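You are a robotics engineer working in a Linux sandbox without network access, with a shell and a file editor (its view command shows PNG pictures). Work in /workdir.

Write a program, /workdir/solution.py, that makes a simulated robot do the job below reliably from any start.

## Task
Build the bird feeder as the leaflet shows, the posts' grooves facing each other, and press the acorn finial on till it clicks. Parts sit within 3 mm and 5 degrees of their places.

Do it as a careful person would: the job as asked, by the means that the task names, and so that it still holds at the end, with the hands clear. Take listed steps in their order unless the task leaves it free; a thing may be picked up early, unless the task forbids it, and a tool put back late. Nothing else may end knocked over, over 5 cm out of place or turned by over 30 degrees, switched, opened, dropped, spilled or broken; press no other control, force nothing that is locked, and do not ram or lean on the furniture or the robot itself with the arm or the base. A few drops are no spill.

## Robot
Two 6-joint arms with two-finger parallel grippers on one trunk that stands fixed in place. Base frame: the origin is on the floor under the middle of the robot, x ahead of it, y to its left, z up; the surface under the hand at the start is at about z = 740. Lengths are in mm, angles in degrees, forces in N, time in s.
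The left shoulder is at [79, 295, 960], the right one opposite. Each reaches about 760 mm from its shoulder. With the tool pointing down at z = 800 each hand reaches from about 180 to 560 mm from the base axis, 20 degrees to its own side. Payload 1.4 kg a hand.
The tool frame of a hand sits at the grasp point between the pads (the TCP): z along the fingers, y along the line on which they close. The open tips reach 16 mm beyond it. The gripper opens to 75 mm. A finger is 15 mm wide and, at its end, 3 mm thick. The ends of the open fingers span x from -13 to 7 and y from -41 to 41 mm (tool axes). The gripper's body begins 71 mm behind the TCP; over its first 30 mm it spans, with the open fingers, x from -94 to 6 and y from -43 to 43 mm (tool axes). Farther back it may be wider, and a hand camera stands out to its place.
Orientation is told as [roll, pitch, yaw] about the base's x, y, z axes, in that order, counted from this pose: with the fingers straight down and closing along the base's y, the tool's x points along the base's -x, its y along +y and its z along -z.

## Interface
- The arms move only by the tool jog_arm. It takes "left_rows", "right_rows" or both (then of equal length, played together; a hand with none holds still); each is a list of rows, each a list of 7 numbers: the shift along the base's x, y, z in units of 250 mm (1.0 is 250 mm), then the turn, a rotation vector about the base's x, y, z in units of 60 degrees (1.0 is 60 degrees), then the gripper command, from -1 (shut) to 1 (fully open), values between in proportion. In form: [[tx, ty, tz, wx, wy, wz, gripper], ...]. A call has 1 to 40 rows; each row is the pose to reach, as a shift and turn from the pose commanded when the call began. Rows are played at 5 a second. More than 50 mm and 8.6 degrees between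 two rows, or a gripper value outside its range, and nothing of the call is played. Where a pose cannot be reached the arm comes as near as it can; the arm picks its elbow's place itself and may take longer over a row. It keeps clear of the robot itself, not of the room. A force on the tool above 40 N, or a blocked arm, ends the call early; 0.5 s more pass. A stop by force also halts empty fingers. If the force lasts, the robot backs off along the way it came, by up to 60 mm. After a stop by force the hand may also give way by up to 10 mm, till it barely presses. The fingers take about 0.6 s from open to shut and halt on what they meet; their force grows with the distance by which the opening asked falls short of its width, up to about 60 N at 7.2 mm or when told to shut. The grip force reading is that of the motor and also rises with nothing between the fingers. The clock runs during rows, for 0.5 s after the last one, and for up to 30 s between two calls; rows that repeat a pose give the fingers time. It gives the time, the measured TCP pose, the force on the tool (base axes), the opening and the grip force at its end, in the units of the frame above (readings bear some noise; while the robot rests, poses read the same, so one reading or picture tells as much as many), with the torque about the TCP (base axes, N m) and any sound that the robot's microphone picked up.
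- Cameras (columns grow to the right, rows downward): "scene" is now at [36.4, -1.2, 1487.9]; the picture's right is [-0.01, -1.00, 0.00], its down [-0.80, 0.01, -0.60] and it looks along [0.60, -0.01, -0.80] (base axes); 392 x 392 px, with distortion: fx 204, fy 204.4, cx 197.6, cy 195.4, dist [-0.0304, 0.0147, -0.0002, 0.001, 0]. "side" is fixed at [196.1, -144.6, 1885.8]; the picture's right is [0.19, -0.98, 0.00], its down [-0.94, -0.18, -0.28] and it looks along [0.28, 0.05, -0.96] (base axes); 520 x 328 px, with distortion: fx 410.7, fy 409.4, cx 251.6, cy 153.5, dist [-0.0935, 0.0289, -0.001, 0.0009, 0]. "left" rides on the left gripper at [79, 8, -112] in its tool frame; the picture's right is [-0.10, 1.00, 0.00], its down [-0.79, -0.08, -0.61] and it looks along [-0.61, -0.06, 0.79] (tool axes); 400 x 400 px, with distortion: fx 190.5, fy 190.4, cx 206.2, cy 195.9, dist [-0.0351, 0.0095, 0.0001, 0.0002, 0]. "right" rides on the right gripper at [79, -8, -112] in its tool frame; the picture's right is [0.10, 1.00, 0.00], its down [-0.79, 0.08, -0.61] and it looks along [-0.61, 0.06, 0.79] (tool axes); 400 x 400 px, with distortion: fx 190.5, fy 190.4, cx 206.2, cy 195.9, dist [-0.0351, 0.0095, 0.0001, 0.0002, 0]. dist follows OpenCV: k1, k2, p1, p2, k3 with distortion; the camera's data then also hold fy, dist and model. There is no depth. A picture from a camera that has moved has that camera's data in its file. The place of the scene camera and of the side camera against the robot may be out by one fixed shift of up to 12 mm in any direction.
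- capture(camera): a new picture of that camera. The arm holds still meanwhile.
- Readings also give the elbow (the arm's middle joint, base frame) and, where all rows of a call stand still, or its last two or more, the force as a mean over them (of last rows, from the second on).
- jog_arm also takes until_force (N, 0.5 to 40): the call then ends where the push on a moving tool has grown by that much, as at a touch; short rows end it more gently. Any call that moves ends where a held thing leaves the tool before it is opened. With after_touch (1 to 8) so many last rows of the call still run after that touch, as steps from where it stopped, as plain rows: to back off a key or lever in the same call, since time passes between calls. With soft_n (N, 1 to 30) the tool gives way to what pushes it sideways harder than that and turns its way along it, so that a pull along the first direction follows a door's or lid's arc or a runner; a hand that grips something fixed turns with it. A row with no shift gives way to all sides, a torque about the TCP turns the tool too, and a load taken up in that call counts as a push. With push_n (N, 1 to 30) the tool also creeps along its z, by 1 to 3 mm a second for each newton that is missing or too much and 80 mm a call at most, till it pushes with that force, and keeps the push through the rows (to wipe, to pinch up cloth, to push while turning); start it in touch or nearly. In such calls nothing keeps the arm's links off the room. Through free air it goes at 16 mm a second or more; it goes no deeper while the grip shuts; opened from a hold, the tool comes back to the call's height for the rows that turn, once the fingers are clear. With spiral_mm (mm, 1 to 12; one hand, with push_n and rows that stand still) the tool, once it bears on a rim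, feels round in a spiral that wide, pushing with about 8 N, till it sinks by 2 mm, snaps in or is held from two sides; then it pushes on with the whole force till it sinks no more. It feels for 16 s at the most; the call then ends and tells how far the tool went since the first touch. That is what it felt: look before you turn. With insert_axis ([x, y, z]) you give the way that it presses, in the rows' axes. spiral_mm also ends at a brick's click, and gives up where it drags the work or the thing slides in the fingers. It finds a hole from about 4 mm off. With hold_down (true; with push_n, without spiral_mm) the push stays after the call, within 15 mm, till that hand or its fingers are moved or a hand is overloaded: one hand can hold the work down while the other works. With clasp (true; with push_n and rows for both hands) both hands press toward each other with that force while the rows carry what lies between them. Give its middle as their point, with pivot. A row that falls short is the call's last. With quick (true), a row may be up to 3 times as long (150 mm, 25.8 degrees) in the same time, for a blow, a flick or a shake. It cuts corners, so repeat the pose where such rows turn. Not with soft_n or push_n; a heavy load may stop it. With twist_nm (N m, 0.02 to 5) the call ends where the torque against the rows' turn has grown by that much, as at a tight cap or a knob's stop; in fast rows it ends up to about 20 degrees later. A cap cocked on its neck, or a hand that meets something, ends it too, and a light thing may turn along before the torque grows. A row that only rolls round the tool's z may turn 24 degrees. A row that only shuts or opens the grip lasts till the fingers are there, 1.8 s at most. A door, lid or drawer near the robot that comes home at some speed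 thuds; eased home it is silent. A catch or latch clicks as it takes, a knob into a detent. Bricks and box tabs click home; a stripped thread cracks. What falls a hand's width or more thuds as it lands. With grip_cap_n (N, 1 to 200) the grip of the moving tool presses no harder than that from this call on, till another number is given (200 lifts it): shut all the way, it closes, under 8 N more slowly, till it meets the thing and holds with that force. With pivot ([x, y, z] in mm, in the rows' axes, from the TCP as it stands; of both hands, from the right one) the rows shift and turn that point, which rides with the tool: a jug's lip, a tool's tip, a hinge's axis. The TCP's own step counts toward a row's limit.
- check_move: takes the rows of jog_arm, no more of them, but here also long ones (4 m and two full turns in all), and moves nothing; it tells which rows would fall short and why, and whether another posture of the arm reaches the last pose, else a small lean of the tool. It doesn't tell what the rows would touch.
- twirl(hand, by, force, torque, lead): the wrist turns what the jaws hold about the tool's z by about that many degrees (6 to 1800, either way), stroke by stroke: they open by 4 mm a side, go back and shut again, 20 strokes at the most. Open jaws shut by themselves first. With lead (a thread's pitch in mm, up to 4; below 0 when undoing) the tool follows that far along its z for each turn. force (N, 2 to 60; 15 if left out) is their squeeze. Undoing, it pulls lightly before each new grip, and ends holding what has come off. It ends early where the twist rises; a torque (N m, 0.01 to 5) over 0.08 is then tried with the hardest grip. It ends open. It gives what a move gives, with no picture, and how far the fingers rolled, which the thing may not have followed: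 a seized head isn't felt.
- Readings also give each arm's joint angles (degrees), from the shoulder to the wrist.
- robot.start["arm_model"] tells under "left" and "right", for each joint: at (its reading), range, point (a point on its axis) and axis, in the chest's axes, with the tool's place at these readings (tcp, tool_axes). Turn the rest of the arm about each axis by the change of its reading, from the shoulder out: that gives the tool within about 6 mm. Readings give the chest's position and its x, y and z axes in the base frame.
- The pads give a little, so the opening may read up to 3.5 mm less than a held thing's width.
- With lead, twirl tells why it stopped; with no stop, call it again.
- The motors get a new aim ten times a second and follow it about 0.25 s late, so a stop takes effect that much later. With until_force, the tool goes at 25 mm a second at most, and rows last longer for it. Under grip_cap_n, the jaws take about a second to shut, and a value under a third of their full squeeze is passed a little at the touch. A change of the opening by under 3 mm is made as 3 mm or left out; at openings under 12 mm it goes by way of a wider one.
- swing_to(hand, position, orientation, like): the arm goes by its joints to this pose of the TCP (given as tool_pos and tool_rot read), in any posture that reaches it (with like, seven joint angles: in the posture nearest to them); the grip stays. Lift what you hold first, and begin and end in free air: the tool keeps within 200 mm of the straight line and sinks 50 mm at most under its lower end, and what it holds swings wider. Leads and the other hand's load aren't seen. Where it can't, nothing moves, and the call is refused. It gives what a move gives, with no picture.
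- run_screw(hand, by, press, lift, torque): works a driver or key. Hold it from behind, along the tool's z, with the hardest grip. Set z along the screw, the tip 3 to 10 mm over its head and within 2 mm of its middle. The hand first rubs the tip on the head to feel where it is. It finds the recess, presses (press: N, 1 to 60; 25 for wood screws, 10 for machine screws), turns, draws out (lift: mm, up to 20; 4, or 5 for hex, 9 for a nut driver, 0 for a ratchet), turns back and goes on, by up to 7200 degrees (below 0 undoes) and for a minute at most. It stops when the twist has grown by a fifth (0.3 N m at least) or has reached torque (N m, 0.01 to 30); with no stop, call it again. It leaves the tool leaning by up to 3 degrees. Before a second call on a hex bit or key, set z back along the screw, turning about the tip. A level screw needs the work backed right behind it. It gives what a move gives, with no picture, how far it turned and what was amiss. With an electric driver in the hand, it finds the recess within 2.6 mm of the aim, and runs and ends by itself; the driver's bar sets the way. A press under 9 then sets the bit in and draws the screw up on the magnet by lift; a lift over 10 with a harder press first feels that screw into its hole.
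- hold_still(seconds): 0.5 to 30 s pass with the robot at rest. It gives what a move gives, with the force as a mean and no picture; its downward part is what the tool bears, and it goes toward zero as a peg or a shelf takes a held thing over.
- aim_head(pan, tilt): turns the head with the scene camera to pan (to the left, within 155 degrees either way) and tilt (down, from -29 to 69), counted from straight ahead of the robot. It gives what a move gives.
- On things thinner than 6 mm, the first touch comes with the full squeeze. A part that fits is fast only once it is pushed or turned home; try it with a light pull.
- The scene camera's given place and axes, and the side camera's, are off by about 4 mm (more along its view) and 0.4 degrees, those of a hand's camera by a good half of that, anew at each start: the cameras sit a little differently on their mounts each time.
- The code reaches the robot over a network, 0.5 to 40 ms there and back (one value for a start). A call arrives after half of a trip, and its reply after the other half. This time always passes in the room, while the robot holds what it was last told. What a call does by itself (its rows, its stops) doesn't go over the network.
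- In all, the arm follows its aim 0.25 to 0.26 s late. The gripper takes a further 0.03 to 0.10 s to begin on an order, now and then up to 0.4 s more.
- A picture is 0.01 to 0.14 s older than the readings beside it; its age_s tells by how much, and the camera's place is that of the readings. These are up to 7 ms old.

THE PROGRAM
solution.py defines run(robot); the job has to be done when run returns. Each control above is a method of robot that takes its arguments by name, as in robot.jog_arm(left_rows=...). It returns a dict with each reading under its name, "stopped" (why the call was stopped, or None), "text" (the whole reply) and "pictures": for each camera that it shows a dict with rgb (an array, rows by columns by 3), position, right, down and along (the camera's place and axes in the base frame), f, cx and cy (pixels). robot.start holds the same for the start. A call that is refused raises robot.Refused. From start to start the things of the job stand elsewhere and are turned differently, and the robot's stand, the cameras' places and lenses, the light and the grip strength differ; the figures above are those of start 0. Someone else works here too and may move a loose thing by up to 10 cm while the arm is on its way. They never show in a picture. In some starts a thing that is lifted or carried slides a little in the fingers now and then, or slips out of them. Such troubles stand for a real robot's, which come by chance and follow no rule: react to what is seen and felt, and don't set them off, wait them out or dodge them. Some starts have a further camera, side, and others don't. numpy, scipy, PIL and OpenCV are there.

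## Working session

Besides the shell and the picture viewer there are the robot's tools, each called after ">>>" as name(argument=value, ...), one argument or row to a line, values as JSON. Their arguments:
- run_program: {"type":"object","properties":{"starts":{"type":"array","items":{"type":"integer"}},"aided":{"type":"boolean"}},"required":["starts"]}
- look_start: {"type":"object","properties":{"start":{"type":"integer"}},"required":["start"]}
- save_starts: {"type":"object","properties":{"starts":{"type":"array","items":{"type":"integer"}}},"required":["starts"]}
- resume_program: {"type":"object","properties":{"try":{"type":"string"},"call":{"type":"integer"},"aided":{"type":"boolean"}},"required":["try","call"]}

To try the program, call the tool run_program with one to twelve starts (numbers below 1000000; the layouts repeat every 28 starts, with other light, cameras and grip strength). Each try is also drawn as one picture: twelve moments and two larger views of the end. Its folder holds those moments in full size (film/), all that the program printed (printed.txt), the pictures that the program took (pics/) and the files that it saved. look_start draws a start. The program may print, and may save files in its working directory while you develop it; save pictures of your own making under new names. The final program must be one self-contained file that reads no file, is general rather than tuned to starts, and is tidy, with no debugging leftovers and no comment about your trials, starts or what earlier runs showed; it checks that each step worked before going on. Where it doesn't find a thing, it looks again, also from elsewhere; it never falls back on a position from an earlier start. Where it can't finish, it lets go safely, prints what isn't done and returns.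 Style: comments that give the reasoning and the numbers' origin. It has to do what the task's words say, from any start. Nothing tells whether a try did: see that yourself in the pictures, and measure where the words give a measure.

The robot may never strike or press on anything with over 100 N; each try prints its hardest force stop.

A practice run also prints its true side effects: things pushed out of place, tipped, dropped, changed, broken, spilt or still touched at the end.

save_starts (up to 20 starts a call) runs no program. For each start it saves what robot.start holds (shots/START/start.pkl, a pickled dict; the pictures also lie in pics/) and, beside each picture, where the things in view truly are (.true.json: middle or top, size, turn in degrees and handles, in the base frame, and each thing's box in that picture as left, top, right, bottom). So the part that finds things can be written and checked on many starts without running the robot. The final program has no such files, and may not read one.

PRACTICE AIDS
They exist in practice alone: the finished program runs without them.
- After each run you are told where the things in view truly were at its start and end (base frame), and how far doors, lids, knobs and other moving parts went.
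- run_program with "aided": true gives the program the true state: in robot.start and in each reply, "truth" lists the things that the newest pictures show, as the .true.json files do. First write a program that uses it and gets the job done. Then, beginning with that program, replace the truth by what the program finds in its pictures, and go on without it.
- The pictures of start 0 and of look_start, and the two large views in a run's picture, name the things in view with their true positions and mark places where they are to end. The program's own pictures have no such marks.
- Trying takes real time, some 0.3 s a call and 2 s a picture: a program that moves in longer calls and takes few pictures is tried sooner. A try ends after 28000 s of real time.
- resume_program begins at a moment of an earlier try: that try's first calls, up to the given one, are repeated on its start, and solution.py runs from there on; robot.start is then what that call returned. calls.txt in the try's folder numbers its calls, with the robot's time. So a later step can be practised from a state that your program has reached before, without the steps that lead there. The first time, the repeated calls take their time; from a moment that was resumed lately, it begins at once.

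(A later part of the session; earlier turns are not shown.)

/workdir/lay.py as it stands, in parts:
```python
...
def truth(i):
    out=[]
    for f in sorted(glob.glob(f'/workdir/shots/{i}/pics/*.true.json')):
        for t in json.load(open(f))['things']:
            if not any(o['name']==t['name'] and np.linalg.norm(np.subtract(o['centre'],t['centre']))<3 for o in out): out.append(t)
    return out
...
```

```bash
cd /workdir && cat src/60_scene.py src/70_plan.py
```

```text
# ---------------------------------------------------------------------------
# The scene: all things, and how pictures find and follow them.
# ---------------------------------------------------------------------------

ON_TABLE = np.array([1.0, 1.0, 0.0, 0.0, 0.0, 1.0])
# Symmetry about z in degrees (0: round).
SYMMETRY = {"base": 90, "frame": 90, "roof": 90, "post": 360, "wall": 180, "pane": 180,
            "cone": 0, "cupola": 0, "acorn": 0, "post rack": 180, "panel rack": 360}
# How far a part can shift and lean in a hole or slot, about its foot.
PLAY = {"post": (0.3, 0.3, 0.1, 0.5, 0.5, 0.8), "wall": (0.8, 0.4, 0.1, 1.5, 0.2, 0.5),
        "pane": (0.8, 0.4, 0.1, 1.5, 0.2, 0.5), "cone": (0.4, 0.4, 0.2, 0.3, 0.3, 0.0),
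        "frame": (0.5, 0.5, 0.2, 0.2, 0.2, 0.5), "roof": (0.6, 0.6, 0.3, 0.3, 0.3, 0.8),
        "cupola": (0.4, 0.4, 0.3, 0.6, 0.6, 0.0), "acorn": (0.3, 0.3, 0.5, 1.0, 1.0, 0.0)}
# The middle of the part of a hand's picture that the fingers leave free, in the tool's axes.
SIGHT_LINE = np.array([-0.26, 0.0, 0.966])
LYING_ACORN = shift(z=11.5) @ turn("y", -88) @ shift(z=-18)


def attitudes(kind):
    """The ways in which a thing stands on the table at the start."""
    if kind == "leaflet":
        return [turn("z", yaw) for yaw in range(-40, 41, 10)]
    if kind == "acorn":
        return [turn("z", yaw) @ LYING_ACORN for yaw in range(0, 360, 20)]
    return [turn("z", -yaw) for yaw in range(0, SYMMETRY[kind] or 1, 10)]


class View:
    """A picture with the camera that took it. It is good until that camera moves."""

    def __init__(self, picture, camera):
        self.picture, self.camera = picture, camera
        self.seen = {}


class Scene:
    def __init__(self, robot):
        self.robot, self.filter, self.rng = robot, Filter(), np.random.default_rng(0)
        self.left, self.right = self.arms = Arm(self, "left", 1), Arm(self, "right", -1)
        self.head, self.head_grey = Node(self.filter, None, np.eye(4), np.zeros(6)), None
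        kinds = ["leaflet", "base", "panel rack", "post rack", "roof", "frame", "cupola", "cone", "acorn"]
        self.loose = [Thing(self.filter, kind) for kind in kinds]
        (self.leaflet, self.base, self.panel_rack, self.post_rack,
         self.roof, self.frame, self.cupola, self.cone, self.acorn) = self.loose
        self.posts = [Thing(self.filter, "post") for _ in RACK_SLOTS]
        self.panels = [Thing(self.filter, kind) for kind in ("wall", "wall", "pane", "pane")]
        self.post_holes = [Seat(self.post_rack, shift(x, 0, 10), TENON) for x in RACK_SLOTS]
        self.panel_slots = [Seat(self.panel_rack, shift(x, 0, 8) @ turn("z", 90), 20.0) for x in RACK_SLOTS]
        for part, seat in zip(self.posts + self.panels, self.post_holes + self.panel_slots):
            part.seat = seat
            part.put(seat.parent, seat.local, PLAY[part.kind])
        self.things = self.loose + self.posts + self.panels

    def take(self, reply):
        for arm in self.arms:
            arm.note(read_pose(reply, arm.name))
            arm.gap, arm.force = reply[arm.name + "_finger_gap"], np.array(reply[arm.name + "_ft_force"])

    def riders(self, thing):
        return [other for other in self.things if other.rides_on(thing)]

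    def obstacles(self, arm, without=()):
        other = self.arms[arm is self.left]
        members, balls = other.body()
        members += [(thing.shape, thing.pose) for thing in self.things
                    if thing.found and thing is not arm.load and thing not in without]
        return Cluster(members, [*balls, *MAST])

    def blockers(self, camera, without, absent=None):
        """What may hide something from a camera: shapes, each with a swell in mm, and balls."""
        bodies = [(thing.shape, thing.pose, 0.3) for thing in self.things if thing.found and thing not in without]
        balls = []
        for arm in self.arms:
            members, links = arm.body()
            if arm is absent:
                continue
            if camera is arm.camera:
                bodies += [(shape, pose, 1.5) for shape, pose in members if shape is not HAND_CAMERA]
            else:
                bodies += [(shape, pose, 3.0) for shape, pose in members]
                balls += list(links)
        return bodies, balls

    def look(self, arm=None):
        """A new picture from a hand, or from the head."""
        name = arm.name if arm else "scene"
        shot = self.robot.capture(camera=name)["pictures"][name]
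        if arm:
            picture = Picture(shot, arm.grey)
            arm.grey = picture.grey
            return View(picture, arm.camera)
        picture = Picture(shot, self.head_grey)
        if self.head_grey is None or np.abs(difference(picture.reported, self.head_reported)).max() > 0.5:
            self.head.put(None, picture.reported, [8.0, 8.0, 9.0, 0.5, 0.5, 0.5])
        self.head_grey, self.head_reported = picture.grey, picture.reported
        return View(picture, self.head)

    def sight(self, view, thing, slack=None, frame=None, pose=None, riders=()):
        """Fit a thing's edges. Slack widens the doubt along a frame's axes; pose replaces the estimate."""
        pose = thing.pose if pose is None else pose
        pivot = shift(*carry(pose, thing.shape.centre))
        slopes = thing.slopes_against(view.camera, pivot)
        spread = self.filter.spread(slopes)
        if slack is not None:
            root = np.linalg.solve(twists(pivot), twists(pivot if frame is None else frame)) * slack
            spread = spread + root @ root.T
        group = [thing, *riders]
        members = [(member.shape, pose @ inverse(thing.pose) @ member.pose) for member in group]
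        sighting = Sighting(view.picture, view.camera.pose, members, *self.blockers(view.camera, group),
                            pivot[:3, 3], spread, self.rng)
        sighting.slopes, sighting.pose = slopes, nudge(sighting.step, pivot[:3, 3]) @ pose
        return sighting

    def believe(self, view, thing, sighting):
        self.filter.learn(sighting.slopes, sighting.information, sighting.evidence)
        view.seen[thing] = sighting
        if thing.kind == "post" and view.camera is not self.head:
            self.note_grooves(view, thing)

    def size_in(self, view, thing):
        """Radius in px of a thing that is at least partly in the picture, else 0."""
        local = carry(inverse(view.camera.pose) @ thing.pose, thing.shape.corners)
        share = (view.picture.contains(view.picture.project(local)) & (local[:, 2] > 20)).mean()
        return math.sqrt(share) * thing.shape.radius * view.picture.focal[0] / np.linalg.norm(local.mean(0))

    def study(self, view, things=None):
        """Learn from the things that are where they should be, the large ones first, as they fix the camera."""
        sizes = {thing: self.size_in(view, thing) for thing in things or self.things
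                 if thing.found and thing is not self.leaflet and thing not in view.seen}
        for thing in sorted(sizes, key=lambda thing: -sizes[thing] / (1 + 2 * (thing.parent is not None))):
            if sizes[thing] > 9:
                sighting = self.sight(view, thing)
                if sighting.good:
                    self.believe(view, thing, sighting)
        return view

    def taken(self, view, without):
        """The pixels that belong to other things and to the arms."""
        taken, to_camera = np.zeros(view.picture.size[::-1], np.float32), inverse(view.camera.pose)
        bodies, balls = self.blockers(view.camera, without)
        hulls = [carry(pose, hull) for shape, pose, _ in bodies if shape.colour != "glass" for hull in shape.hulls]
        hulls += [ball[:3] + np.vstack([square(ball[3], -ball[3]), square(ball[3], ball[3])]) for ball in balls]
        for hull in hulls:
            local = carry(to_camera, hull)
            if local[:, 2].min() > 20:
                cv2.fillConvexPoly(taken, cv2.convexHull(view.picture.project(local).round().astype(np.int32)), 1)
        return taken

    def find(self, view, thing, centre=None, reach=None, ways=None, level=TABLE):
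        """Search a picture for a thing on the table, everywhere or within reach of a centre."""
        riders = self.riders(thing)
        members = [(member.shape, inverse(thing.pose) @ member.pose) for member in (thing, *riders)]
        pitch = 70 if view.camera is self.head else 45
        if centre is None:
            places = itertools.product(range(170, 1050, pitch), range(-700, 701, pitch), [level])
        else:
            steps = pitch * np.arange(-(reach // pitch) - 1, reach // pitch + 2)
            places = [(centre[0] + x, centre[1] + y, level) for x in steps for y in steps
                      if math.hypot(x, y) < reach + pitch * 0.6]
        search = Search(view.picture, view.camera.pose, members, pitch, self.taken(view, (thing, *riders)))
        ranked = search.ranked(places, ways or attitudes(thing.kind))
        slack = ON_TABLE * (6, 6, 0, 0, 0, 8) * (2 if view.camera is self.head else 1)
        tried, best = [], (0.3, None, None)
        for score, pose in ranked:
            if score < max(0.2, 0.7 * ranked[0][0]) or len(tried) == 6:
                break
            if any(np.linalg.norm(difference(pose, other) / (15, 15, 15, 25, 25, 25)) < 1 for other in tried):
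                continue
            tried.append(pose)
            was = thing.parent, thing.local
            thing.parent, thing.local = None, pose
            sighting = self.sight(view, thing, slack, riders=riders)
            thing.parent, thing.local = was
            merit = score * (0.3 + sighting.edge_share) * (0.3 + sighting.colour_share)
            if merit > best[0] and sighting.edge_share > 0.45:
                best = merit, pose, sighting
        thing.merit, pose, sighting = best
        if sighting is None:
            return False
        thing.put(None, pose, slack + (0, 0, 0.1, 0.05, 0.05, 0), shift(*carry(pose, thing.shape.centre)))
        self.believe(view, thing, sighting)
        if view.camera is self.head:
            thing.loosen(ON_TABLE * (2, 2, 0, 0, 0, 60 / thing.shape.radius), shift(*thing.middle))
        for member in (thing, *riders):
            member.found, view.seen[member] = True, sighting
        return True

    def sample(self, view, thing, image, points):
        """An image's values at points of a thing; nan where they are hidden."""
        points, eye = carry(thing.pose, points), view.camera.pose
        bodies, balls = self.blockers(view.camera, [thing])
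        local = carry(inverse(eye), points)
        pixels = view.picture.project(local)
        shown = (unhidden(eye[:3, 3], points, bodies + [(thing.shape, thing.pose, -0.35)], balls)
                 & view.picture.contains(pixels) & (local[:, 2] > 20))
        return np.where(shown, Picture.read(image, pixels[None])[0], np.nan)

    def note_grooves(self, view, post):
        """Add to the evidence for a groove in the post's +x, +y, -x and -y faces.

        A groove is darker than its flanks by 0.5 or more in log light, wood grain by 0.2 at most.
        """
        top = TENON + POST_BODY
        shade = np.log(view.picture.light.mean(2) + 0.004)
        to_camera = inverse(view.camera.pose) @ post.pose
        for k, middle in itertools.product(range(4), (np.linspace((12, 0, 30), (12, 0, top - 5), 10),
                                                      np.linspace((8.5, 0, top), (11, 0, top), 3))):
            lines = [carry(turn("z", 90 * k), middle + (0, y, 0)) for y in (-7.3, -1, 1, 7.3)]
            left, near, far, right = (self.sample(view, post, shade, line) for line in lines)
            dark = np.minimum(left, right) - np.minimum(near, far)
            one, other = (view.picture.project(carry(to_camera, line)) for line in lines[::3])
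            along = one[-1] - one[0]
            width = np.abs((other - one) @ (along[1], -along[0])) / np.linalg.norm(along) * 5.2 / 14.6
            post.grooves[k] += np.nansum((np.clip(dark, 0, 0.7) - 0.35) * np.clip(width - 1.2, 0, 2))
        pairs = post.grooves + np.roll(post.grooves, -1)
        k = int(pairs.argmax())
        if k:
            post.rename_axes(turn("z", 90 * k))
            post.grooves = np.roll(post.grooves, -k)

    def confirm(self, view, thing, slack, frame=None):
        """Is the thing where it should be, or within slack of it? If so, learn from it."""
        tight = view.seen.get(thing) or self.sight(view, thing)
        wide = self.sight(view, thing, np.array(slack, float), frame)
        if wide.good and (not tight.good or wide.score > 1.12 * tight.score + 6):
            thing.loosen(slack, frame)
            self.believe(view, thing, wide)
        elif tight.good and thing not in view.seen:
            self.believe(view, thing, tight)
        return thing in view.seen

    def vantage(self, arm, point, distance, probes, unlike=(), hidden=(), margin=35.0):
        """Readings at which a hand's camera sees the probe points, from a direction unlike those given."""
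        choices = []
        for azimuth, tilt, far in itertools.product(range(-180, 180, 20), range(-15, 80, 15), (1.0, 1.25, 1.6)):
            pose = turn("z", azimuth) @ turn("y", -tilt) @ TOOL_DOWN
            pose[:3, 3] = point - pose[:3, :3] @ (arm.mount[:3, 3] + far * distance * SIGHT_LINE)
            read = arm.solve(pose, 6)
            if read is not None:
                way = pose[:3, :3] @ SIGHT_LINE
                cost = (np.abs(read - arm.read).max() / 150 + 1.5 * (far - 1) + abs(tilt - 30) / 100
                        + sum(3 * (way @ other) ** 2 for other in unlike))
                choices.append((cost, len(choices), read, pose))
        moving, obstacles = arm.laden(), self.obstacles(arm)
        bodies, balls = self.blockers(arm.camera, hidden, arm)
        best = math.inf, None
        for cost, _, read, pose in sorted(choices):
            if cost > best[0]:
                break
            cost += 4 * (1 - unhidden(carry(pose, arm.mount[:3, 3]), probes, bodies, balls).mean())
            if cost < best[0] and arm.clearance(read, moving, obstacles, margin) >= margin:
                best = cost, read
        return best[1]


# ---------------------------------------------------------------------------
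# Planning: which hand takes a part how, and by way of which places.
# ---------------------------------------------------------------------------

FINGER_ROOM = 18.0   # the open fingers are this much wider than the part
BACK_OFF = 45.0      # along the fingers, before a grip and after it
HOVER = 24.0         # over the mouth of a seat: clear of the posts' pins, with 10 mm to spare


class Grip:
    """The tool's pose in a part's frame. The pads bear on a point that lies depth mm past the TCP."""

    def __init__(self, pose, depth, width, cost=0.0):
        self.pose, self.point, self.width, self.cost = pose, np.array([0.0, 0.0, depth]), width, cost
        self.opening = min(width + FINGER_ROOM, FULL_OPENING)


def grip_at(point, azimuth, tilt, depth, width, cost=0.0):
    return Grip(shift(*point) @ turn("z", azimuth) @ turn("y", -tilt) @ TOOL_DOWN @ shift(z=-depth), depth, width, cost)


def low_grip(x, y, azimuth, tilt, width):
    """A grip on a low part, with the fingertips (4 mm past the point, 7 to the side) 2.5 mm over its underside."""
    return grip_at((x, y, 2.5 + 4 * math.cos(tilt * RAD) + 7 * abs(math.sin(tilt * RAD))), azimuth, tilt, 12, width)


@functools.lru_cache(maxsize=None)
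def grips_for(kind):
    square_on, all_round, tilts = range(0, 360, 90), range(0, 360, 20), range(-20, 76, 5)
    if kind == "post":
        grips = [grip_at((0, 0, 94), a, t, 4, 24) for a in square_on for t in tilts]
        grips += [grip_at((0, 0, 80), a, t, 7, 24, 1.0) for a in square_on for t in range(50, 111, 10)]
    elif kind in ("wall", "pane"):
        grips = [grip_at((x * math.cos(a * RAD), 0, PANEL_HIGH - 12), a, t, 5, 4, abs(x) / 40)
                 for a in (0, 180) for t in tilts for x in (0, -18, 18)]
    elif kind == "frame":
        grips = [low_grip(*carry(turn("z", a), (0, y, 0))[:2], a, t, 25)
                 for a in square_on for y in (50.5, -50.5) for t in tilts]
    elif kind == "roof":
        grips = [grip_at((0, 0, 58), a, t, depth, 38, (depth - 6) / 10)
                 for a in square_on for t in tilts for depth in (6, 9)]
    elif kind == "acorn":
        grips = [grip_at((0, 0, 21), a, t, 9, 24) for a in (0, 180) for t in range(40, 121, 5)]
    else:
        grips = [low_grip(0, 0, a, t, 2 * SHAPES[kind].corners[:, 0].max()) for a in all_round for t in range(-10, 51, 10)]
    part = Cluster([(SHAPES[kind], np.eye(4))])
    return [grip for grip in grips if part.gap(bare_hand(round(grip.width + 4)), grip.pose, 2.0) > 0.9]


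class Seat:
    """A place for a part. It goes in from above by depth mm; guides are the posts whose tops lead it."""

    def __init__(self, parent, local, depth, guides=(), cost=0.0):
        self.parent, self.local, self.depth, self.guides, self.cost = parent, local, depth, guides, cost

    def turns(self, step):
        return [Seat(self.parent, self.local @ turn("z", yaw), self.depth, self.guides, self.cost)
                for yaw in range(0, 360, step)]

    @property
    def pose(self):
        pose = self.local if self.parent is None else self.parent.pose @ self.local
        if not self.guides:
            return pose
        tops = carry(inverse(pose), [carry(post.pose, (0, 0, TENON + POST_BODY)) for post in self.guides])[:, :2]
        meant = (tops / SOCKET).round() * SOCKET
        angle = (meant[:, 0] * tops[:, 1] - meant[:, 1] * tops[:, 0]).sum() / (meant ** 2).sum() / RAD
        return pose @ shift(*(tops - meant).mean(0)) @ turn("z", angle)


class Planner:
    """Cheapest series of carries that brings a part from its present seat to one of the goals."""

    def __init__(self, scene, part, shunned=()):
        self.scene, self.part, self.shunned = scene, part, shunned
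        self.obstacles = Cluster([(thing.shape, thing.pose) for thing in scene.things
                                  if thing.found and thing is not part], MAST)
        self.reaches, self.rooms = {}, {}
        self.held = [(arm, Grip(inverse(part.local), arm.grip.point[2], arm.grip.width))
                     for arm in scene.arms if arm.load is part]

    def reach(self, arm, grip, seat):
        """Cost of the postures at one end of a carry, with their readings; None if any is out of reach."""
        key = arm, grip, seat
        if key not in self.reaches:
            pose = seat.pose @ grip.pose
            self.reaches[key], reads = None, []
            for way in (pose, shift(z=seat.depth + HOVER) @ pose, pose @ shift(z=-BACK_OFF)):
                reads.append(arm.solve(way, 2.5))
                if reads[-1] is None:
                    return None
            room = min(joint_room(read) for read in reads)
            lean = angle_between(pose[:3, 2], -UP)
            self.reaches[key] = 12 / (room + 3) + (lean / 60) ** 2 + (reads[0][4] / 70) ** 2, reads
        return self.reaches[key]

    def room(self, arm, grip, seat):
        """Cost of the clearance there; inf if the hand would touch something."""
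        key = arm, grip, seat
        if key not in self.rooms:
            hand, reads = bare_hand(round(grip.opening)), self.reach(arm, grip, seat)[1]
            gap = arm.clearance(reads[0], hand, self.obstacles, 2.0)
            body = bare_hand(None)
            gaps = [arm.clearance(read, body, self.obstacles, 20.0) for read in (*reads, (reads[0] + reads[2]) / 2)]
            gaps += [arm.clearance(reads[2], hand, self.obstacles, 8.0) * 2.5]
            self.rooms[key] = math.inf if gap < 1.6 or min(gaps) < 5 else 10 / min(gaps) - 0.5
        return self.rooms[key]

    def carry(self, origin, seats):
        """The best single carry from origin (None: the part is in a hand), as (cost, arm, grip, seat)."""
        choices = []
        for arm, grip in itertools.product(self.scene.arms, grips_for(self.part.kind)) if origin else self.held:
            start = self.reach(arm, grip, origin) if origin else (0.0,)
            for seat in seats if start else ():
                end = self.reach(arm, grip, seat)
                if end:
                    cost = start[0] + end[0] + grip.cost + seat.cost + 1.5 * self.shunned.count((arm, grip))
                    choices.append((cost, arm, grip, seat))
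        best = math.inf, None, None, None
        for cost, arm, grip, seat in sorted(choices, key=lambda choice: choice[0]):
            if cost > best[0]:
                break
            cost += self.room(arm, grip, origin) if origin else 0.0
            if cost < best[0]:
                cost += self.room(arm, grip, seat)
                if cost < best[0]:
                    best = cost, arm, grip, seat
        return best

    def journey(self, goals, stops=(), penalty=4.0):
        """Cost and list of carries, with up to two stops on the way; each stop costs the penalty."""
        part = self.part
        origin = None if self.held else Seat(None, part.pose, part.seat.depth if part.seat else 0.0)
        direct = self.carry(origin, goals)
        best = direct[0], [direct]
        if best[0] < penalty + 2:
            return best
        firsts = [leg for leg in (self.carry(origin, [stop]) for stop in stops) if leg[1]]
        for first in sorted(firsts, key=lambda leg: leg[0]):
            if first[0] + penalty + 1 < best[0]:
                last = self.carry(first[3], goals)
                if first[0] + penalty + last[0] < best[0]:
                    best = first[0] + penalty + last[0], [first, last]
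        if best[0] == math.inf:
            lasts = [(stop, leg) for stop, leg in ((stop, self.carry(stop, goals)) for stop in stops) if leg[1]]
            for first, (stop, last) in itertools.product(firsts, lasts):
                if first[0] + last[0] + 2 * penalty < best[0]:
                    middle = self.carry(first[3], [stop])
                    if first[0] + middle[0] + last[0] + 2 * penalty < best[0]:
                        best = first[0] + middle[0] + last[0] + 2 * penalty, [first, middle, last]
        return best
```

```bash
cd /workdir && cat src/80_skills.py src/90_job.py
```

```text
# ---------------------------------------------------------------------------
# Leading a held part into its seat.
#
# The joints stick and slip, so a part lands about 1.3 mm from its aim, and
# the seats leave it 0.5 to 1.5 mm. But the wrist is soft (some 0.15 N per
# mm), so it is safe to aim a few mm through a wall and let that guide the
# part; and the readings tell to 0.5 mm whether it has sunk in.
# ---------------------------------------------------------------------------

NO_FORCE = np.zeros(3)
SUNK = 3.5   # mm under the mouth: more than a part that stands on the rim can seem to be


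class Fitting:
    def __init__(self, arm, seat):
        self.arm, self.part, self.seat = arm, arm.load, seat

    def tool(self, height, aside=(0, 0), lean=(0, 0), corner=(0, 0)):
        """The hand's pose with a corner of the part's foot so high over the mouth, leaning about that corner."""
        leaning = nudge(np.array([0, 0, 0, -lean[1], lean[0], 0.0]), (*corner, 0))
        return self.seat.pose @ shift(*aside, self.seat.depth + height) @ leaning @ inverse(self.part.local)

    def height(self, corner=(0, 0)):
        return carry(inverse(self.seat.pose) @ self.part.pose, (*corner, 0))[2] - self.seat.depth

    def stroke(self, legs, corner=(0, 0)):
        """Legs are (pose, force in the seat's axes, rows). Tells whether the corner ended in the seat."""
        axes = self.seat.pose[:3, :3]
        if not self.arm.stroke([(pose, axes @ force, rows) for pose, force, rows in legs],
                               carry(self.part.local, (*corner, 0))):
            raise Trouble(f"the {self.part.kind} met something")
        return self.height(corner) < -SUNK

    def ease(self, pose):
        """How well the arm can take this pose: the higher the better, under 0 not at all."""
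        arm = self.arm
        read = arm.solve(pose)
        if read is None:
            return -1.0
        gap = arm.clearance(read, bare_hand(None), arm.scene.obstacles(arm), 25.0)
        return min(joint_room(read), gap - 4, 15.0)

    def choose(self, ways, poses):
        """One of the ways whose poses the arm takes with ease; by chance, so that a retry differs."""
        eases = np.array([min(map(self.ease, poses(np.array(way)))) for way in ways])
        return np.array(ways[(eases * self.arm.scene.rng.uniform(0.6, 1, len(ways))).argmax()])

    def peck(self, aside):
        """Straight down onto a pin, whose chamfer centres the part."""
        return self.stroke([(self.tool(5, aside), NO_FORCE, 4), (self.tool(-8, aside), NO_FORCE, 5)])

    def corner_first(self, aside, half, lean):
        """Dip one corner of a square plug well inside the hole, slide it into the hole's corner, and stand it up."""
        def poses(way):
            return [self.tool(height, aside + way * inward, way * angle, way * half) for height, inward, angle in
                    ((6, -3, lean), (-3, -3, lean), (-3.5, 2.5, lean), (-5, 2, 0), (-8, 1, 0))]

        way = self.choose(CORNERS, lambda way: poses(way)[:3])
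        push = np.array([*(0.5 * way), -0.3])
        self.stroke(zip(poses(way), (NO_FORCE, NO_FORCE, push, push, -0.5 * UP), (5, 4, 5, 6, 3)), way * half)
        return self.height(-way * half) < -SUNK

    def end_first(self, aside):
        """Dip one end of a panel into its groove, then let the other end down into its own."""
        def pose(end, height, lean, outward, across=0.0):
            return self.tool(height, (end[0] * outward, aside[1] + across), end * lean, end * PANEL_HALF)

        end = self.choose(((1, 0), (-1, 0)), lambda end: [pose(end, 6, 8, -2), pose(end, -9, 8, 1)])
        corner = end * PANEL_HALF
        if not self.stroke([(pose(end, 5, 8, -1.5), NO_FORCE, 5), (pose(end, -7, 8, -1.5), NO_FORCE, 4)], corner):
            return False
        for across in (0, 0, 0.8, -0.8, 1.5, -1.5):
            if self.stroke([(pose(end, -8, 9, 1, across), NO_FORCE, 3), (pose(end, -11, 3, 1, across), NO_FORCE, 4)], -corner):
                return True
        return False

    def enter(self, aside):
        if self.part.kind == "post":
            return self.corner_first(aside, 7, 6)
        if self.part.kind == "roof":
            return self.corner_first(aside, 37, 2.5)
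        return self.end_first(aside) if self.part.kind in ("wall", "pane") else self.peck(aside)

    def lower(self):
        """Down to the bottom of the seat, with a light push; tells whether the part got there."""
        home = self.tool(-self.seat.depth)
        rows = int((self.height() + self.seat.depth) / 7) + 2
        self.stroke([(home, NO_FORCE, rows), (home, -1.5 * UP, 2)])
        for way in CORNERS:
            if self.height() + self.seat.depth < 1.8:
                return True
            self.stroke([(self.tool(-self.seat.depth, way), -4 * UP, 3), (home, -4 * UP, 2)])
        return False


# ---------------------------------------------------------------------------
# Skills: look at things, pick a part up, seat it.
# ---------------------------------------------------------------------------

SLIDE = (2.5, 0.2, 2.5, 0.4, 4.0, 0.4)   # how a part may have slid between the pads, in the tool's axes


class Worker:
    def __init__(self, robot):
        self.robot, self.scene = robot, Scene(robot)

    def other(self, arm):
        return self.scene.arms[arm is self.scene.left]

    def park(self, arm):
        """Beside the table, where the arm hides nothing from the head."""
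        read = joint_angles(arm.side, shift(200, 510 * arm.side, 990) @ turn("z", 55 * arm.side) @ TOOL_DOWN)
        if np.abs(read - arm.read).max() > 6:
            arm.travel(read)

    def survey(self):
        scene = self.scene
        for arm in scene.arms:
            self.park(arm)
        view = scene.look()
        for thing in scene.loose:
            scene.find(view, thing)
        # Large things first and from high up: the hands are not yet where they seem to be.
        for arm, things in ((scene.right, (scene.frame, scene.base)), (scene.left, (scene.panel_rack, scene.base))):
            for thing in things:
                self.inspect(arm, thing, 330, margin=60)
            self.park(arm)

    def inspect(self, arm, thing, distance=220, unlike=(), margin=35.0):
        scene = self.scene
        group = [thing, *scene.riders(thing)]
        read = scene.vantage(arm, thing.middle, distance, carry(thing.pose, thing.shape.corners), unlike, group, margin)
        if read is None:
            return None
        arm.travel(read)
        return scene.study(scene.look(arm))

    def relocate(self, thing):
        """Find a thing that has been moved."""
        scene = self.scene
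        for arm in scene.arms:
            if arm.pose[2, 3] < TABLE + 200:
                for up in (110, 70, 40):
                    if arm.solve(shift(z=up) @ arm.pose) is not None:
                        arm.line(shift(z=up) @ arm.pose, 25)
                        break
            self.park(arm)
        view = scene.study(scene.look(), [other for other in scene.loose if other is not thing and other.parent is None])
        if not scene.find(view, thing, thing.middle, 140):
            raise Trouble(f"the {thing.kind} is not to be found")

    def expect(self, view, thing):
        """The thing has to be in its place, give or take what a touch does to it."""
        scene = self.scene
        root = thing.root
        scene.confirm(view, root, ON_TABLE * 5, shift(*root.middle))
        if not scene.confirm(view, thing, ON_TABLE * 3, shift(*thing.middle)):
            raise Missing(root)

    def pick(self, arm, part, grip):
        scene = self.scene
        self.park(self.other(arm))
        arm.opening = grip.opening
        if part.kind == "acorn" and not part.seat:
            view = self.inspect(arm, part, 150)
            if view and not scene.find(view, part, part.middle, 20):
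                raise Missing(part)
        elif np.linalg.norm(part.doubt(arm.tool, shift(*part.middle))[:3]) > 3:
            self.inspect(arm, part)

        def hand(back):
            return part.pose @ grip.pose @ shift(z=-back)

        read = arm.solve(hand(BACK_OFF))
        if read is None:
            raise Trouble(f"the {part.kind} is out of reach")
        arm.travel(read)
        for back, within in ((18, 3.0), (0, 2.2)):
            self.expect(scene.study(scene.look(arm)), part)
            arm.settle(hand(back), grip.point, within)
        arm.set_opening(0)
        if abs(arm.gap + 1.5 - grip.width) > 3.5:
            arm.set_opening(grip.opening)
            arm.line(arm.pose @ shift(z=-BACK_OFF))
            raise Missing(part.root)
        pads, depth = arm.pose @ shift(*grip.point), part.seat.depth if part.seat else 0.0
        arm.load, arm.grip, part.seat = part, grip, None
        # The pads centre the part and square it up; along them it stays where it was.
        part.hang_on(arm.tool)
        part.loosen((0.4, 2.0, 0.4, 2.0, 0.7, 2.0), pads)
        part.pin(arm.tool, arm.pose @ inverse(grip.pose), (FREE, 0.3, FREE, 0.6, FREE, 0.6), pads)
        arm.line(shift(z=depth + HOVER) @ arm.pose, 8)

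    def watch(self, arm, seat, eyes=None):
        """Look at the held part and at its seat. Tells whether the part was seen."""
        scene = self.scene
        view = scene.study(scene.look(eyes or arm))
        seen = scene.confirm(view, arm.load, SLIDE, arm.pose @ shift(*arm.grip.point))
        if seat.parent and not scene.confirm(view, seat.parent.root, ON_TABLE * 5, shift(*seat.parent.root.middle)):
            raise Missing(seat.parent.root)
        return seen

    def second_look(self, arm, seat):
        """Let the other hand look at part and seat from the side."""
        scene, other, part = self.scene, self.other(arm), arm.load
        probes = np.vstack([carry(part.pose, part.shape.corners), carry(seat.pose, part.shape.corners)])
        read = scene.vantage(other, part.pose[:3, 3], 240, probes, [arm.pose[:3, :3] @ SIGHT_LINE], [part], 45)
        if read is not None:
            other.travel(read)
            self.watch(arm, seat, other)

    def seat(self, arm, seat):
        scene, part, fitting = self.scene, arm.load, Fitting(arm, seat)
        read = arm.solve(fitting.tool(HOVER))
        if read is None:
            raise Trouble(f"the {part.kind}'s place is out of reach")
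        arm.travel(read)
        for attempt in range(16 if seat.depth else 0):
            if attempt % 4 == 0:
                if attempt:
                    arm.line(fitting.tool(HOVER))
                seen = self.watch(arm, seat)
                if attempt or not seen or part.doubt(seat.parent, part.pose)[:3].max() > 1.2:
                    self.second_look(arm, seat)
                arm.settle(fitting.tool(14), part.local[:3, 3], 3.5)
                self.watch(arm, seat)
            if fitting.enter(scene.rng.normal(0, min(attempt // 2, 3) * 0.4, 2)):
                break
        else:
            if seat.depth:
                arm.line(fitting.tool(HOVER))
                raise Trouble(f"the {part.kind} does not go in")
        home = fitting.lower()
        self.release(arm, seat, home)

    def release(self, arm, seat, home):
        scene, part = self.scene, arm.load
        arm.load, part.seat = None, seat
        arm.set_opening(arm.grip.opening)
        if seat.parent:
            part.put(seat.parent, seat.local, PLAY[part.kind])
        else:
            part.put(None, seat.local, ON_TABLE * 3, shift(*carry(seat.local, part.shape.centre)))
        arm.line(arm.pose @ shift(z=-BACK_OFF))
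        scene.confirm(scene.study(scene.look(arm)), part, (2, 2, 5, 3, 3, 3))


# ---------------------------------------------------------------------------
# The job, in the leaflet's order.
# ---------------------------------------------------------------------------

class Job(Worker):
    def __init__(self, robot):
        super().__init__(robot)
        base = self.scene.base
        # In each socket the post's two grooves face the neighbouring sockets.
        self.sockets = [Seat(base, shift(i * SOCKET, j * SOCKET, FLOOR - TENON) @ turn("z", 180 + 90 * k), TENON)
                        for k, (i, j) in enumerate(CORNERS)]
        self.shunned = []

    def free(self, seats, part):
        """The seats that no other part stands in."""
        taken = [thing.pose[:3, 3] for thing in self.scene.things if thing.seat and thing is not part]
        return [seat for seat in seats if all(np.linalg.norm(seat.pose[:3, 3] - at) > 10 for at in taken)]

    def sides(self):
        posts = [min(self.scene.posts, key=lambda post: np.linalg.norm(post.pose[:3, 3] - socket.pose[:3, 3]))
                 for socket in self.sockets]
        return [Seat(self.scene.base, turn("z", 90 * k) @ shift(0, SOCKET, FLOOR), POST_BODY, (posts[k], posts[(k + 1) % 4]))
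                for k in range(4)]

    def stops(self, part):
        """Places where the part can be put down to be taken anew."""
        scene = self.scene
        if part.kind == "post":
            return [way for seat in self.free(self.sockets + scene.post_holes, part) for way in seat.turns(90)]
        if part.kind in ("wall", "pane"):
            return [way for seat in self.free(self.sides() + scene.panel_slots, part) for way in seat.turns(180)]
        others = Cluster([(thing.shape, thing.pose) for thing in scene.things if thing.found and thing is not part])
        spots = [(x, y) for x in range(300, 561, 40) for y in range(-400, 401, 40)]
        needed = part.shape.radius + 35
        spots = [spot for spot in spots if others.distance(np.array([(*spot, TABLE + 10)]), needed) >= needed]
        chosen = []
        for spot in sorted(spots, key=lambda spot: math.hypot(spot[0] - 400, spot[1] / 2)):
            if len(chosen) < 4 and all(math.dist(spot, other) > 110 for other in chosen):
                chosen.append(spot)
        step = 30 if part.kind == "acorn" else 45 if SYMMETRY[part.kind] else 60
        lying = LYING_ACORN if part.kind == "acorn" else np.eye(4)
        return [Seat(None, shift(*spot, TABLE) @ turn("z", yaw) @ lying, 0.0) for spot in chosen for yaw in range(0, 360, step)]

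    def cost(self, part, goals):
        return Planner(self.scene, part, self.shunned).journey(goals, self.stops(part))[0]

    def next_part(self):
        """The part that is to go on next, and the ways in which it may sit."""
        scene, base = self.scene, self.scene.base
        if not scene.cone.fitted:
            return scene.cone, Seat(base, shift(z=FLOOR), 12.0).turns(20)
        posts = [post for post in scene.posts if not post.fitted]
        if posts:
            # The far sockets first, while no other post is in the hand's way.
            sockets = sorted(self.free(self.sockets, None), key=lambda seat: -math.dist(seat.pose[:2, 3], (60, 200)))
            posts.sort(key=lambda post: math.dist(post.middle[:2], (60, 150)))
            choices = [(post, [socket]) for socket in sockets for post in posts]
            return next((choice for choice in choices if self.cost(*choice) < math.inf), choices[0])
        panels = [panel for panel in scene.panels if not panel.fitted]
        if panels:
            sides = self.sides()
            free = self.free(sides, None)
            panels = [panel for panel in panels if panel.kind == panels[0].kind]
            if len(free) == 3:
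                free = [side for k, side in enumerate(sides) if sides[k - 2] not in free]
            costs = {(panel, side): self.cost(panel, side.turns(180)) for panel in panels for side in free}
            # The hardest side first, while the others can still serve as stops.
            side = max(free, key=lambda side: min(costs[panel, side] for panel in panels))
            return min(panels, key=lambda panel: costs[panel, side]), side.turns(180)
        top = FLOOR + POST_BODY
        if not scene.frame.fitted:
            return scene.frame, Seat(base, shift(z=top), 11.0, scene.posts).turns(90)
        if not scene.roof.fitted:
            return scene.roof, Seat(scene.frame, shift(z=FRAME_THICK - ROOF_PLUG), ROOF_PLUG).turns(90)
        if not scene.cupola.fitted:
            return scene.cupola, Seat(scene.roof, shift(z=ROOF_BLOCK[1]), ROOF_PIN_TOP - ROOF_BLOCK[1]).turns(20)
        high = ROOF_BLOCK[1] + CUPOLA_HIGH
        return scene.acorn, Seat(scene.roof, shift(z=high), ROOF_PIN_TOP - high).turns(15)

    def fit(self, part, goals):
        """Bring a part to one of its goals, by way of stops if need be, starting over where a step fails."""
        troubles = 0
        while not part.fitted:
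            try:
                cost, legs = Planner(self.scene, part, self.shunned).journey(goals, self.stops(part))
                if cost == math.inf:
                    raise Trouble(f"no hand can bring the {part.kind} to its place")
                _, arm, grip, seat = legs[0]
                if arm.load is not part:
                    self.shunned.append((arm, grip))
                    self.pick(arm, part, grip)
                    self.shunned.pop()
                self.seat(arm, seat)
                part.fitted = seat in goals
            except Trouble as trouble:
                troubles += 1
                if troubles > 3:
                    raise
                self.recover(trouble)

    def recover(self, trouble):
        if isinstance(trouble, Missing):
            if any(arm.load is trouble.thing for arm in self.scene.arms):
                raise Trouble("dropped")
            self.relocate(trouble.thing)

    def build(self):
        if not self.scene.base.found:
            self.survey()
        while not self.scene.acorn.fitted:
            self.fit(*self.next_part())
```

```bash
cd /workdir && cat lay.py t_plan.py && python3 - <<'E'
from lay import *
import math
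for i in range(28):
    T=truth(i)
    if i==0: print(T.keys() if isinstance(T,dict) else T[:2])
E
```

```text
import pickle, json, numpy as np, glob
def truth(i):
    out=[]
    for f in sorted(glob.glob(f'/workdir/shots/{i}/pics/*.true.json')):
        for t in json.load(open(f))['things']:
            if not any(o['name']==t['name'] and np.linalg.norm(np.subtract(o['centre'],t['centre']))<3 for o in out): out.append(t)
    return out
if __name__=='__main__':
  for i in range(28):
    s=pickle.load(open(f'shots/{i}/start.pkl','rb'))
    T=truth(i)
    r=[]
    for n in ['feeder base','post rack','panel rack','seed cone','top frame','feeder roof','round cupola roof','acorn finial']:
        t=[x for x in T if x['name']==n]
        r.append('%4d,%4d,%4d'%(t[0]['centre'][0],t[0]['centre'][1],t[0]['yaw']) if t else ' '*14)
    print('%2d'%i,len(s['pictures']),'|'.join(r), set(x['name'] for x in T)-{'feeder base','post rack','panel rack','seed cone','top frame','feeder roof','round cupola roof','acorn finial','grooved post','port wall','window pane'}, T[0]['foot_top_z'])
from t_scene import *
def truth_scene(i):
    st=pickle.load(open(f'shots/{i}/start.pkl','rb')); job=Job(Fake(st)); sc=job.scene; v=sc.look(); T=truth(i)
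    sc.find(v,sc.leaflet,(850,0),200)
    if not sc.leaflet.found: sc.leaflet.put(None,shift(880,0,740),np.zeros(6)); sc.leaflet.found=True
    for th in sc.loose[1:]:
        tr=[t for t in T if NAMES[t['name']]==th.kind]
        if tr:
            t=tr[0]; c=t['centre']
            th.put(None,shift(c[0],c[1],740)@turn('z',t['yaw'])@(LYING_ACORN if th.kind=='acorn' else np.eye(4)),np.zeros(6))
        else:
            if not sc.find(v,th): print('no rack')
    for t in sc.things[1:]: t.found=True
    return job
def show(legs): return '+'.join('%s%d'%(a.name[0],angle_between(g.pose[:3,2],-UP)) if a else '-' for c,a,g,s in legs)
def one(i):
    job=truth_scene(i); sc=job.scene; t0=time.time(); out=[]
    for _ in range(12):
        part,goals=job.next_part()
        c,legs=Planner(sc,part).journey(goals,job.stops(part))
        out.append('%s %.0f %s'%(part.kind[:2],c,show(legs)))
        seat=legs[-1][3] or goals[0]; part.put(seat.parent,seat.local,np.zeros(6)); part.seat=seat; part.fitted=True
    part,goals=job.next_part(); c,legs=Planner(sc,part).journey(goals,job.stops(part)); out.append('%s %.0f %s'%(part.kind[:2],c,show(legs)))
    return '%d %.0fs %s'%(i,time.time()-t0,' | '.join(out))
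if __name__=='__main__':
    import multiprocessing as mp
    for r in mp.Pool().imap(one,[int(a) for a in sys.argv[1:]] or range(28)): print(r,flush=True)
[{'name': 'feeder base', 'centre': [483.0, -33.0, 758.0], 'size': [180.0, 180.0, 36.0], 'yaw': -1.0, 'tilt': 0, 'foot_top_z': [740.0, 776.0], 'box': [37, 153, 144, 229]}, {'name': 'seed cone', 'centre': [563.0, -239.0, 758.0], 'size': [48.0, 48.0, 36.0], 'yaw': -150.0, 'tilt': 0, 'foot_top_z': [740.0, 776.0], 'box': [36, 213, 59, 231]}]
```

```bash
cd /workdir && python3 - <<'E'
from lay import *
import math
for i in range(28):
    T=truth(i)
    g=lambda n:[x for x in T if x['name']==n]
    b=g('feeder base')[0]; a=g('acorn finial')
    s='%2d base %4d %4d %4d  dL %3d dR %3d'%(i,*b['centre'][:2],b['yaw'],math.dist(b['centre'][:2],(60,300)),math.dist(b['centre'][:2],(60,-300)))
    if a:
        a=a[0]; c=a['centre']
        s+=' | acorn %4d %4d yaw %4d tilt %d'%(c[0],c[1],a['yaw'],a['tilt'])
        for y in (300,-300):
            s+=' | d %3d az %4d'%(math.dist(c[:2],(60,y)), math.degrees(math.atan2(c[1]-y,c[0]-60)))
    for n in ['seed cone','top frame','feeder roof','round cupola roof']:
        t=g(n); s+=' |%4d %4d'%tuple(t[0]['centre'][:2]) if t else ' | -'
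    print(s)
E
```

```text
 0 base  483  -33   -1  dL 538 dR 500 | acorn  623 -171 yaw  -22 tilt 88 | d 734 az  -39 | d 577 az   12 | 563 -239 | 487 -485 | 709 -407 | 420 -267
 1 base  420  -60   -1  dL 509 dR 432 | acorn  620    3 yaw  -60 tilt 88 | d 633 az  -27 | d 636 az   28 | 570   86 | 400 -289 | 678 -262 | 613  -87
 2 base  376  -16  116  dL 446 dR 424 | acorn  527   27 yaw  -88 tilt 88 | d 540 az  -30 | d 570 az   35 | 516 -189 | 326 -362 | 539 -450 | 403 -232
 3 base  519  -35  179  dL 568 dR 530 | acorn  469 -356 yaw -177 tilt 88 | d 773 az  -58 | d 412 az   -7 | 340  -59 | 345 -335 | 542 -489 | 531 -223
 4 base  446  -40   -1  dL 514 dR 465 | acorn  592  -41 yaw   -1 tilt 88 | d 631 az  -32 | d 591 az   25 | 628 -173 | 459 -355 | 717 -363 | 361 -196
 5 base  409   -7 -152  dL 464 dR 455 | acorn  566 -273 yaw   94 tilt 88 | d 764 az  -48 | d 506 az    3 | 509 -185 | 347 -341 | 562 -425 | 604  -55
 6 base  345  -49   93  dL 450 dR 379 | acorn  526 -240 yaw  -66 tilt 88 | d 713 az  -49 | d 469 az    7 | 448 -204 | 357 -432 | 545 -372 | 328 -282
 7 base  455  -34   90  dL 517 dR 476 | acorn  292   61 yaw -137 tilt 88 | d 333 az  -45 | d 429 az   57 | 276 -154 | 307 -393 | 523 -449 | 516 -296
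 8 base  513  -50  105  dL 572 dR 517 | acorn  562 -284 yaw -170 tilt 88 | d 770 az  -49 | d 502 az    1 | 335  -71 | 435 -374 | 735 -408 | 335 -222
 9 base  402  -53  -88  dL 491 dR 421 | acorn  330 -211 yaw -142 tilt 88 | d 577 az  -62 | d 284 az   18 | 567  -18 | 354 -439 | 561 -367 | 515 -199
10 base  318   13   -9  dL 385 dR 405 | acorn  422 -134 yaw -150 tilt 88 | d 565 az  -50 | d 398 az   24 | 512   -6 | 309 -399 | 537 -385 | 581 -114
11 base  417   92    0  dL 413 dR 530 | acorn  348  -82 yaw -138 tilt 88 | d 478 az  -52 | d 361 az   37 | 595 -173 | 403 -225 | 598 -394 | 632  -50
12 base  427  -13  171  dL 482 dR 465 | acorn  413 -249 yaw  169 tilt 88 | d 652 az  -57 | d 356 az    8 | 456 -168 | 370 -383 | 551 -382 | 643  -74
13 base  420   55  -94  dL 435 dR 505 | acorn  236  138 yaw  -99 tilt 88 | d 239 az  -42 | d 472 az   68 | 431 -114 | 291 -259 | 605 -315 | 216  -61
14 base  492  -34   76  dL 546 dR 507 | acorn  582 -202 yaw  -58 tilt 88 | d 724 az  -43 | d 531 az   10 | 657  -33 | 429 -253 | 571 -462 | 321  -76
15 base  598   14  129  dL 609 dR 622 | acorn  596 -243 yaw  108 tilt 88 | d 762 az  -45 | d 539 az    6 | 378   50 | 423 -381 | 595 -370 | 514 -198
16 base  499   26  -73  dL 517 dR 546 | acorn  456 -231 yaw -154 tilt 88 | d 662 az  -53 | d 401 az    9 | 660  130 | 389 -362 | 675 -320 | 350 -164
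17 base  485   -4  -90  dL 522 dR 517 | acorn  471 -160 yaw -103 tilt 88 | d 616 az  -48 | d 434 az   18 | 659 -206 | 357 -291 | 526 -368 | 329   19
18 base  457  -24  113  dL 512 dR 483 | acorn  343 -242 yaw  140 tilt 88 | d 611 az  -62 | d 288 az   11 | 467 -255 | 347 -396 | 551 -436 | 550 -214
19 base  400  -40   76  dL 480 dR 428 | acorn  322 -197 yaw   22 tilt 88 | d 561 az  -62 | d 281 az   21 | 558   64 | 385 -416 | 569 -341 | 610  -65
20 base  477  -29   98  dL 531 dR 497 | acorn  456 -202 yaw  -51 tilt 88 | d 639 az  -51 | d 407 az   13 | 287 -245 | 427 -429 | 657 -358 | 283   21
21 base  485  -59 -102  dL 556 dR 488 | acorn  343 -156 yaw   99 tilt 88 | d 536 az  -58 | d 317 az   26 | 418 -286 | 272 -392 | 474 -482 | 310 -257
22 base  559  -67  -94  dL 619 dR 550 | acorn  391 -117 yaw  -50 tilt 88 | d 532 az  -51 | d 378 az   28 | 367 -186 | 420 -390 | 637 -499 | 457 -235
23 base  376    0  110  dL 435 dR 435 | acorn  639  -67 yaw   54 tilt 88 | d 685 az  -32 | d 624 az   21 | 569  -77 | 319 -384 | 504 -349 | 538   57
24 base  446 -119 -161  dL 569 dR 426 | acorn  272 -222 yaw  112 tilt 88 | d 563 az  -67 | d 225 az   20 | 624  -53 | 344 -513 | 637 -457 | 459 -290
25 base  496   89    3  dL 484 dR 584 | acorn  350   43 yaw   93 tilt 88 | d 387 az  -41 | d 449 az   49 | 438  -63 | 442 -285 | 663 -239 | 392 -153
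26 base  453  -42 -162  dL 520 dR 470 | acorn  471 -205 yaw  -39 tilt 88 | d 651 az  -50 | d 421 az   13 | 538 -215 | 286 -404 | 499 -405 | 258 -255
27 base  490  -89  -78  dL 579 dR 478 | acorn  717 -121 yaw  -93 tilt 88 | d 780 az  -32 | d 680 az   15 | 396 -335 | 423 -468 | 632 -377 | 439 -252
```

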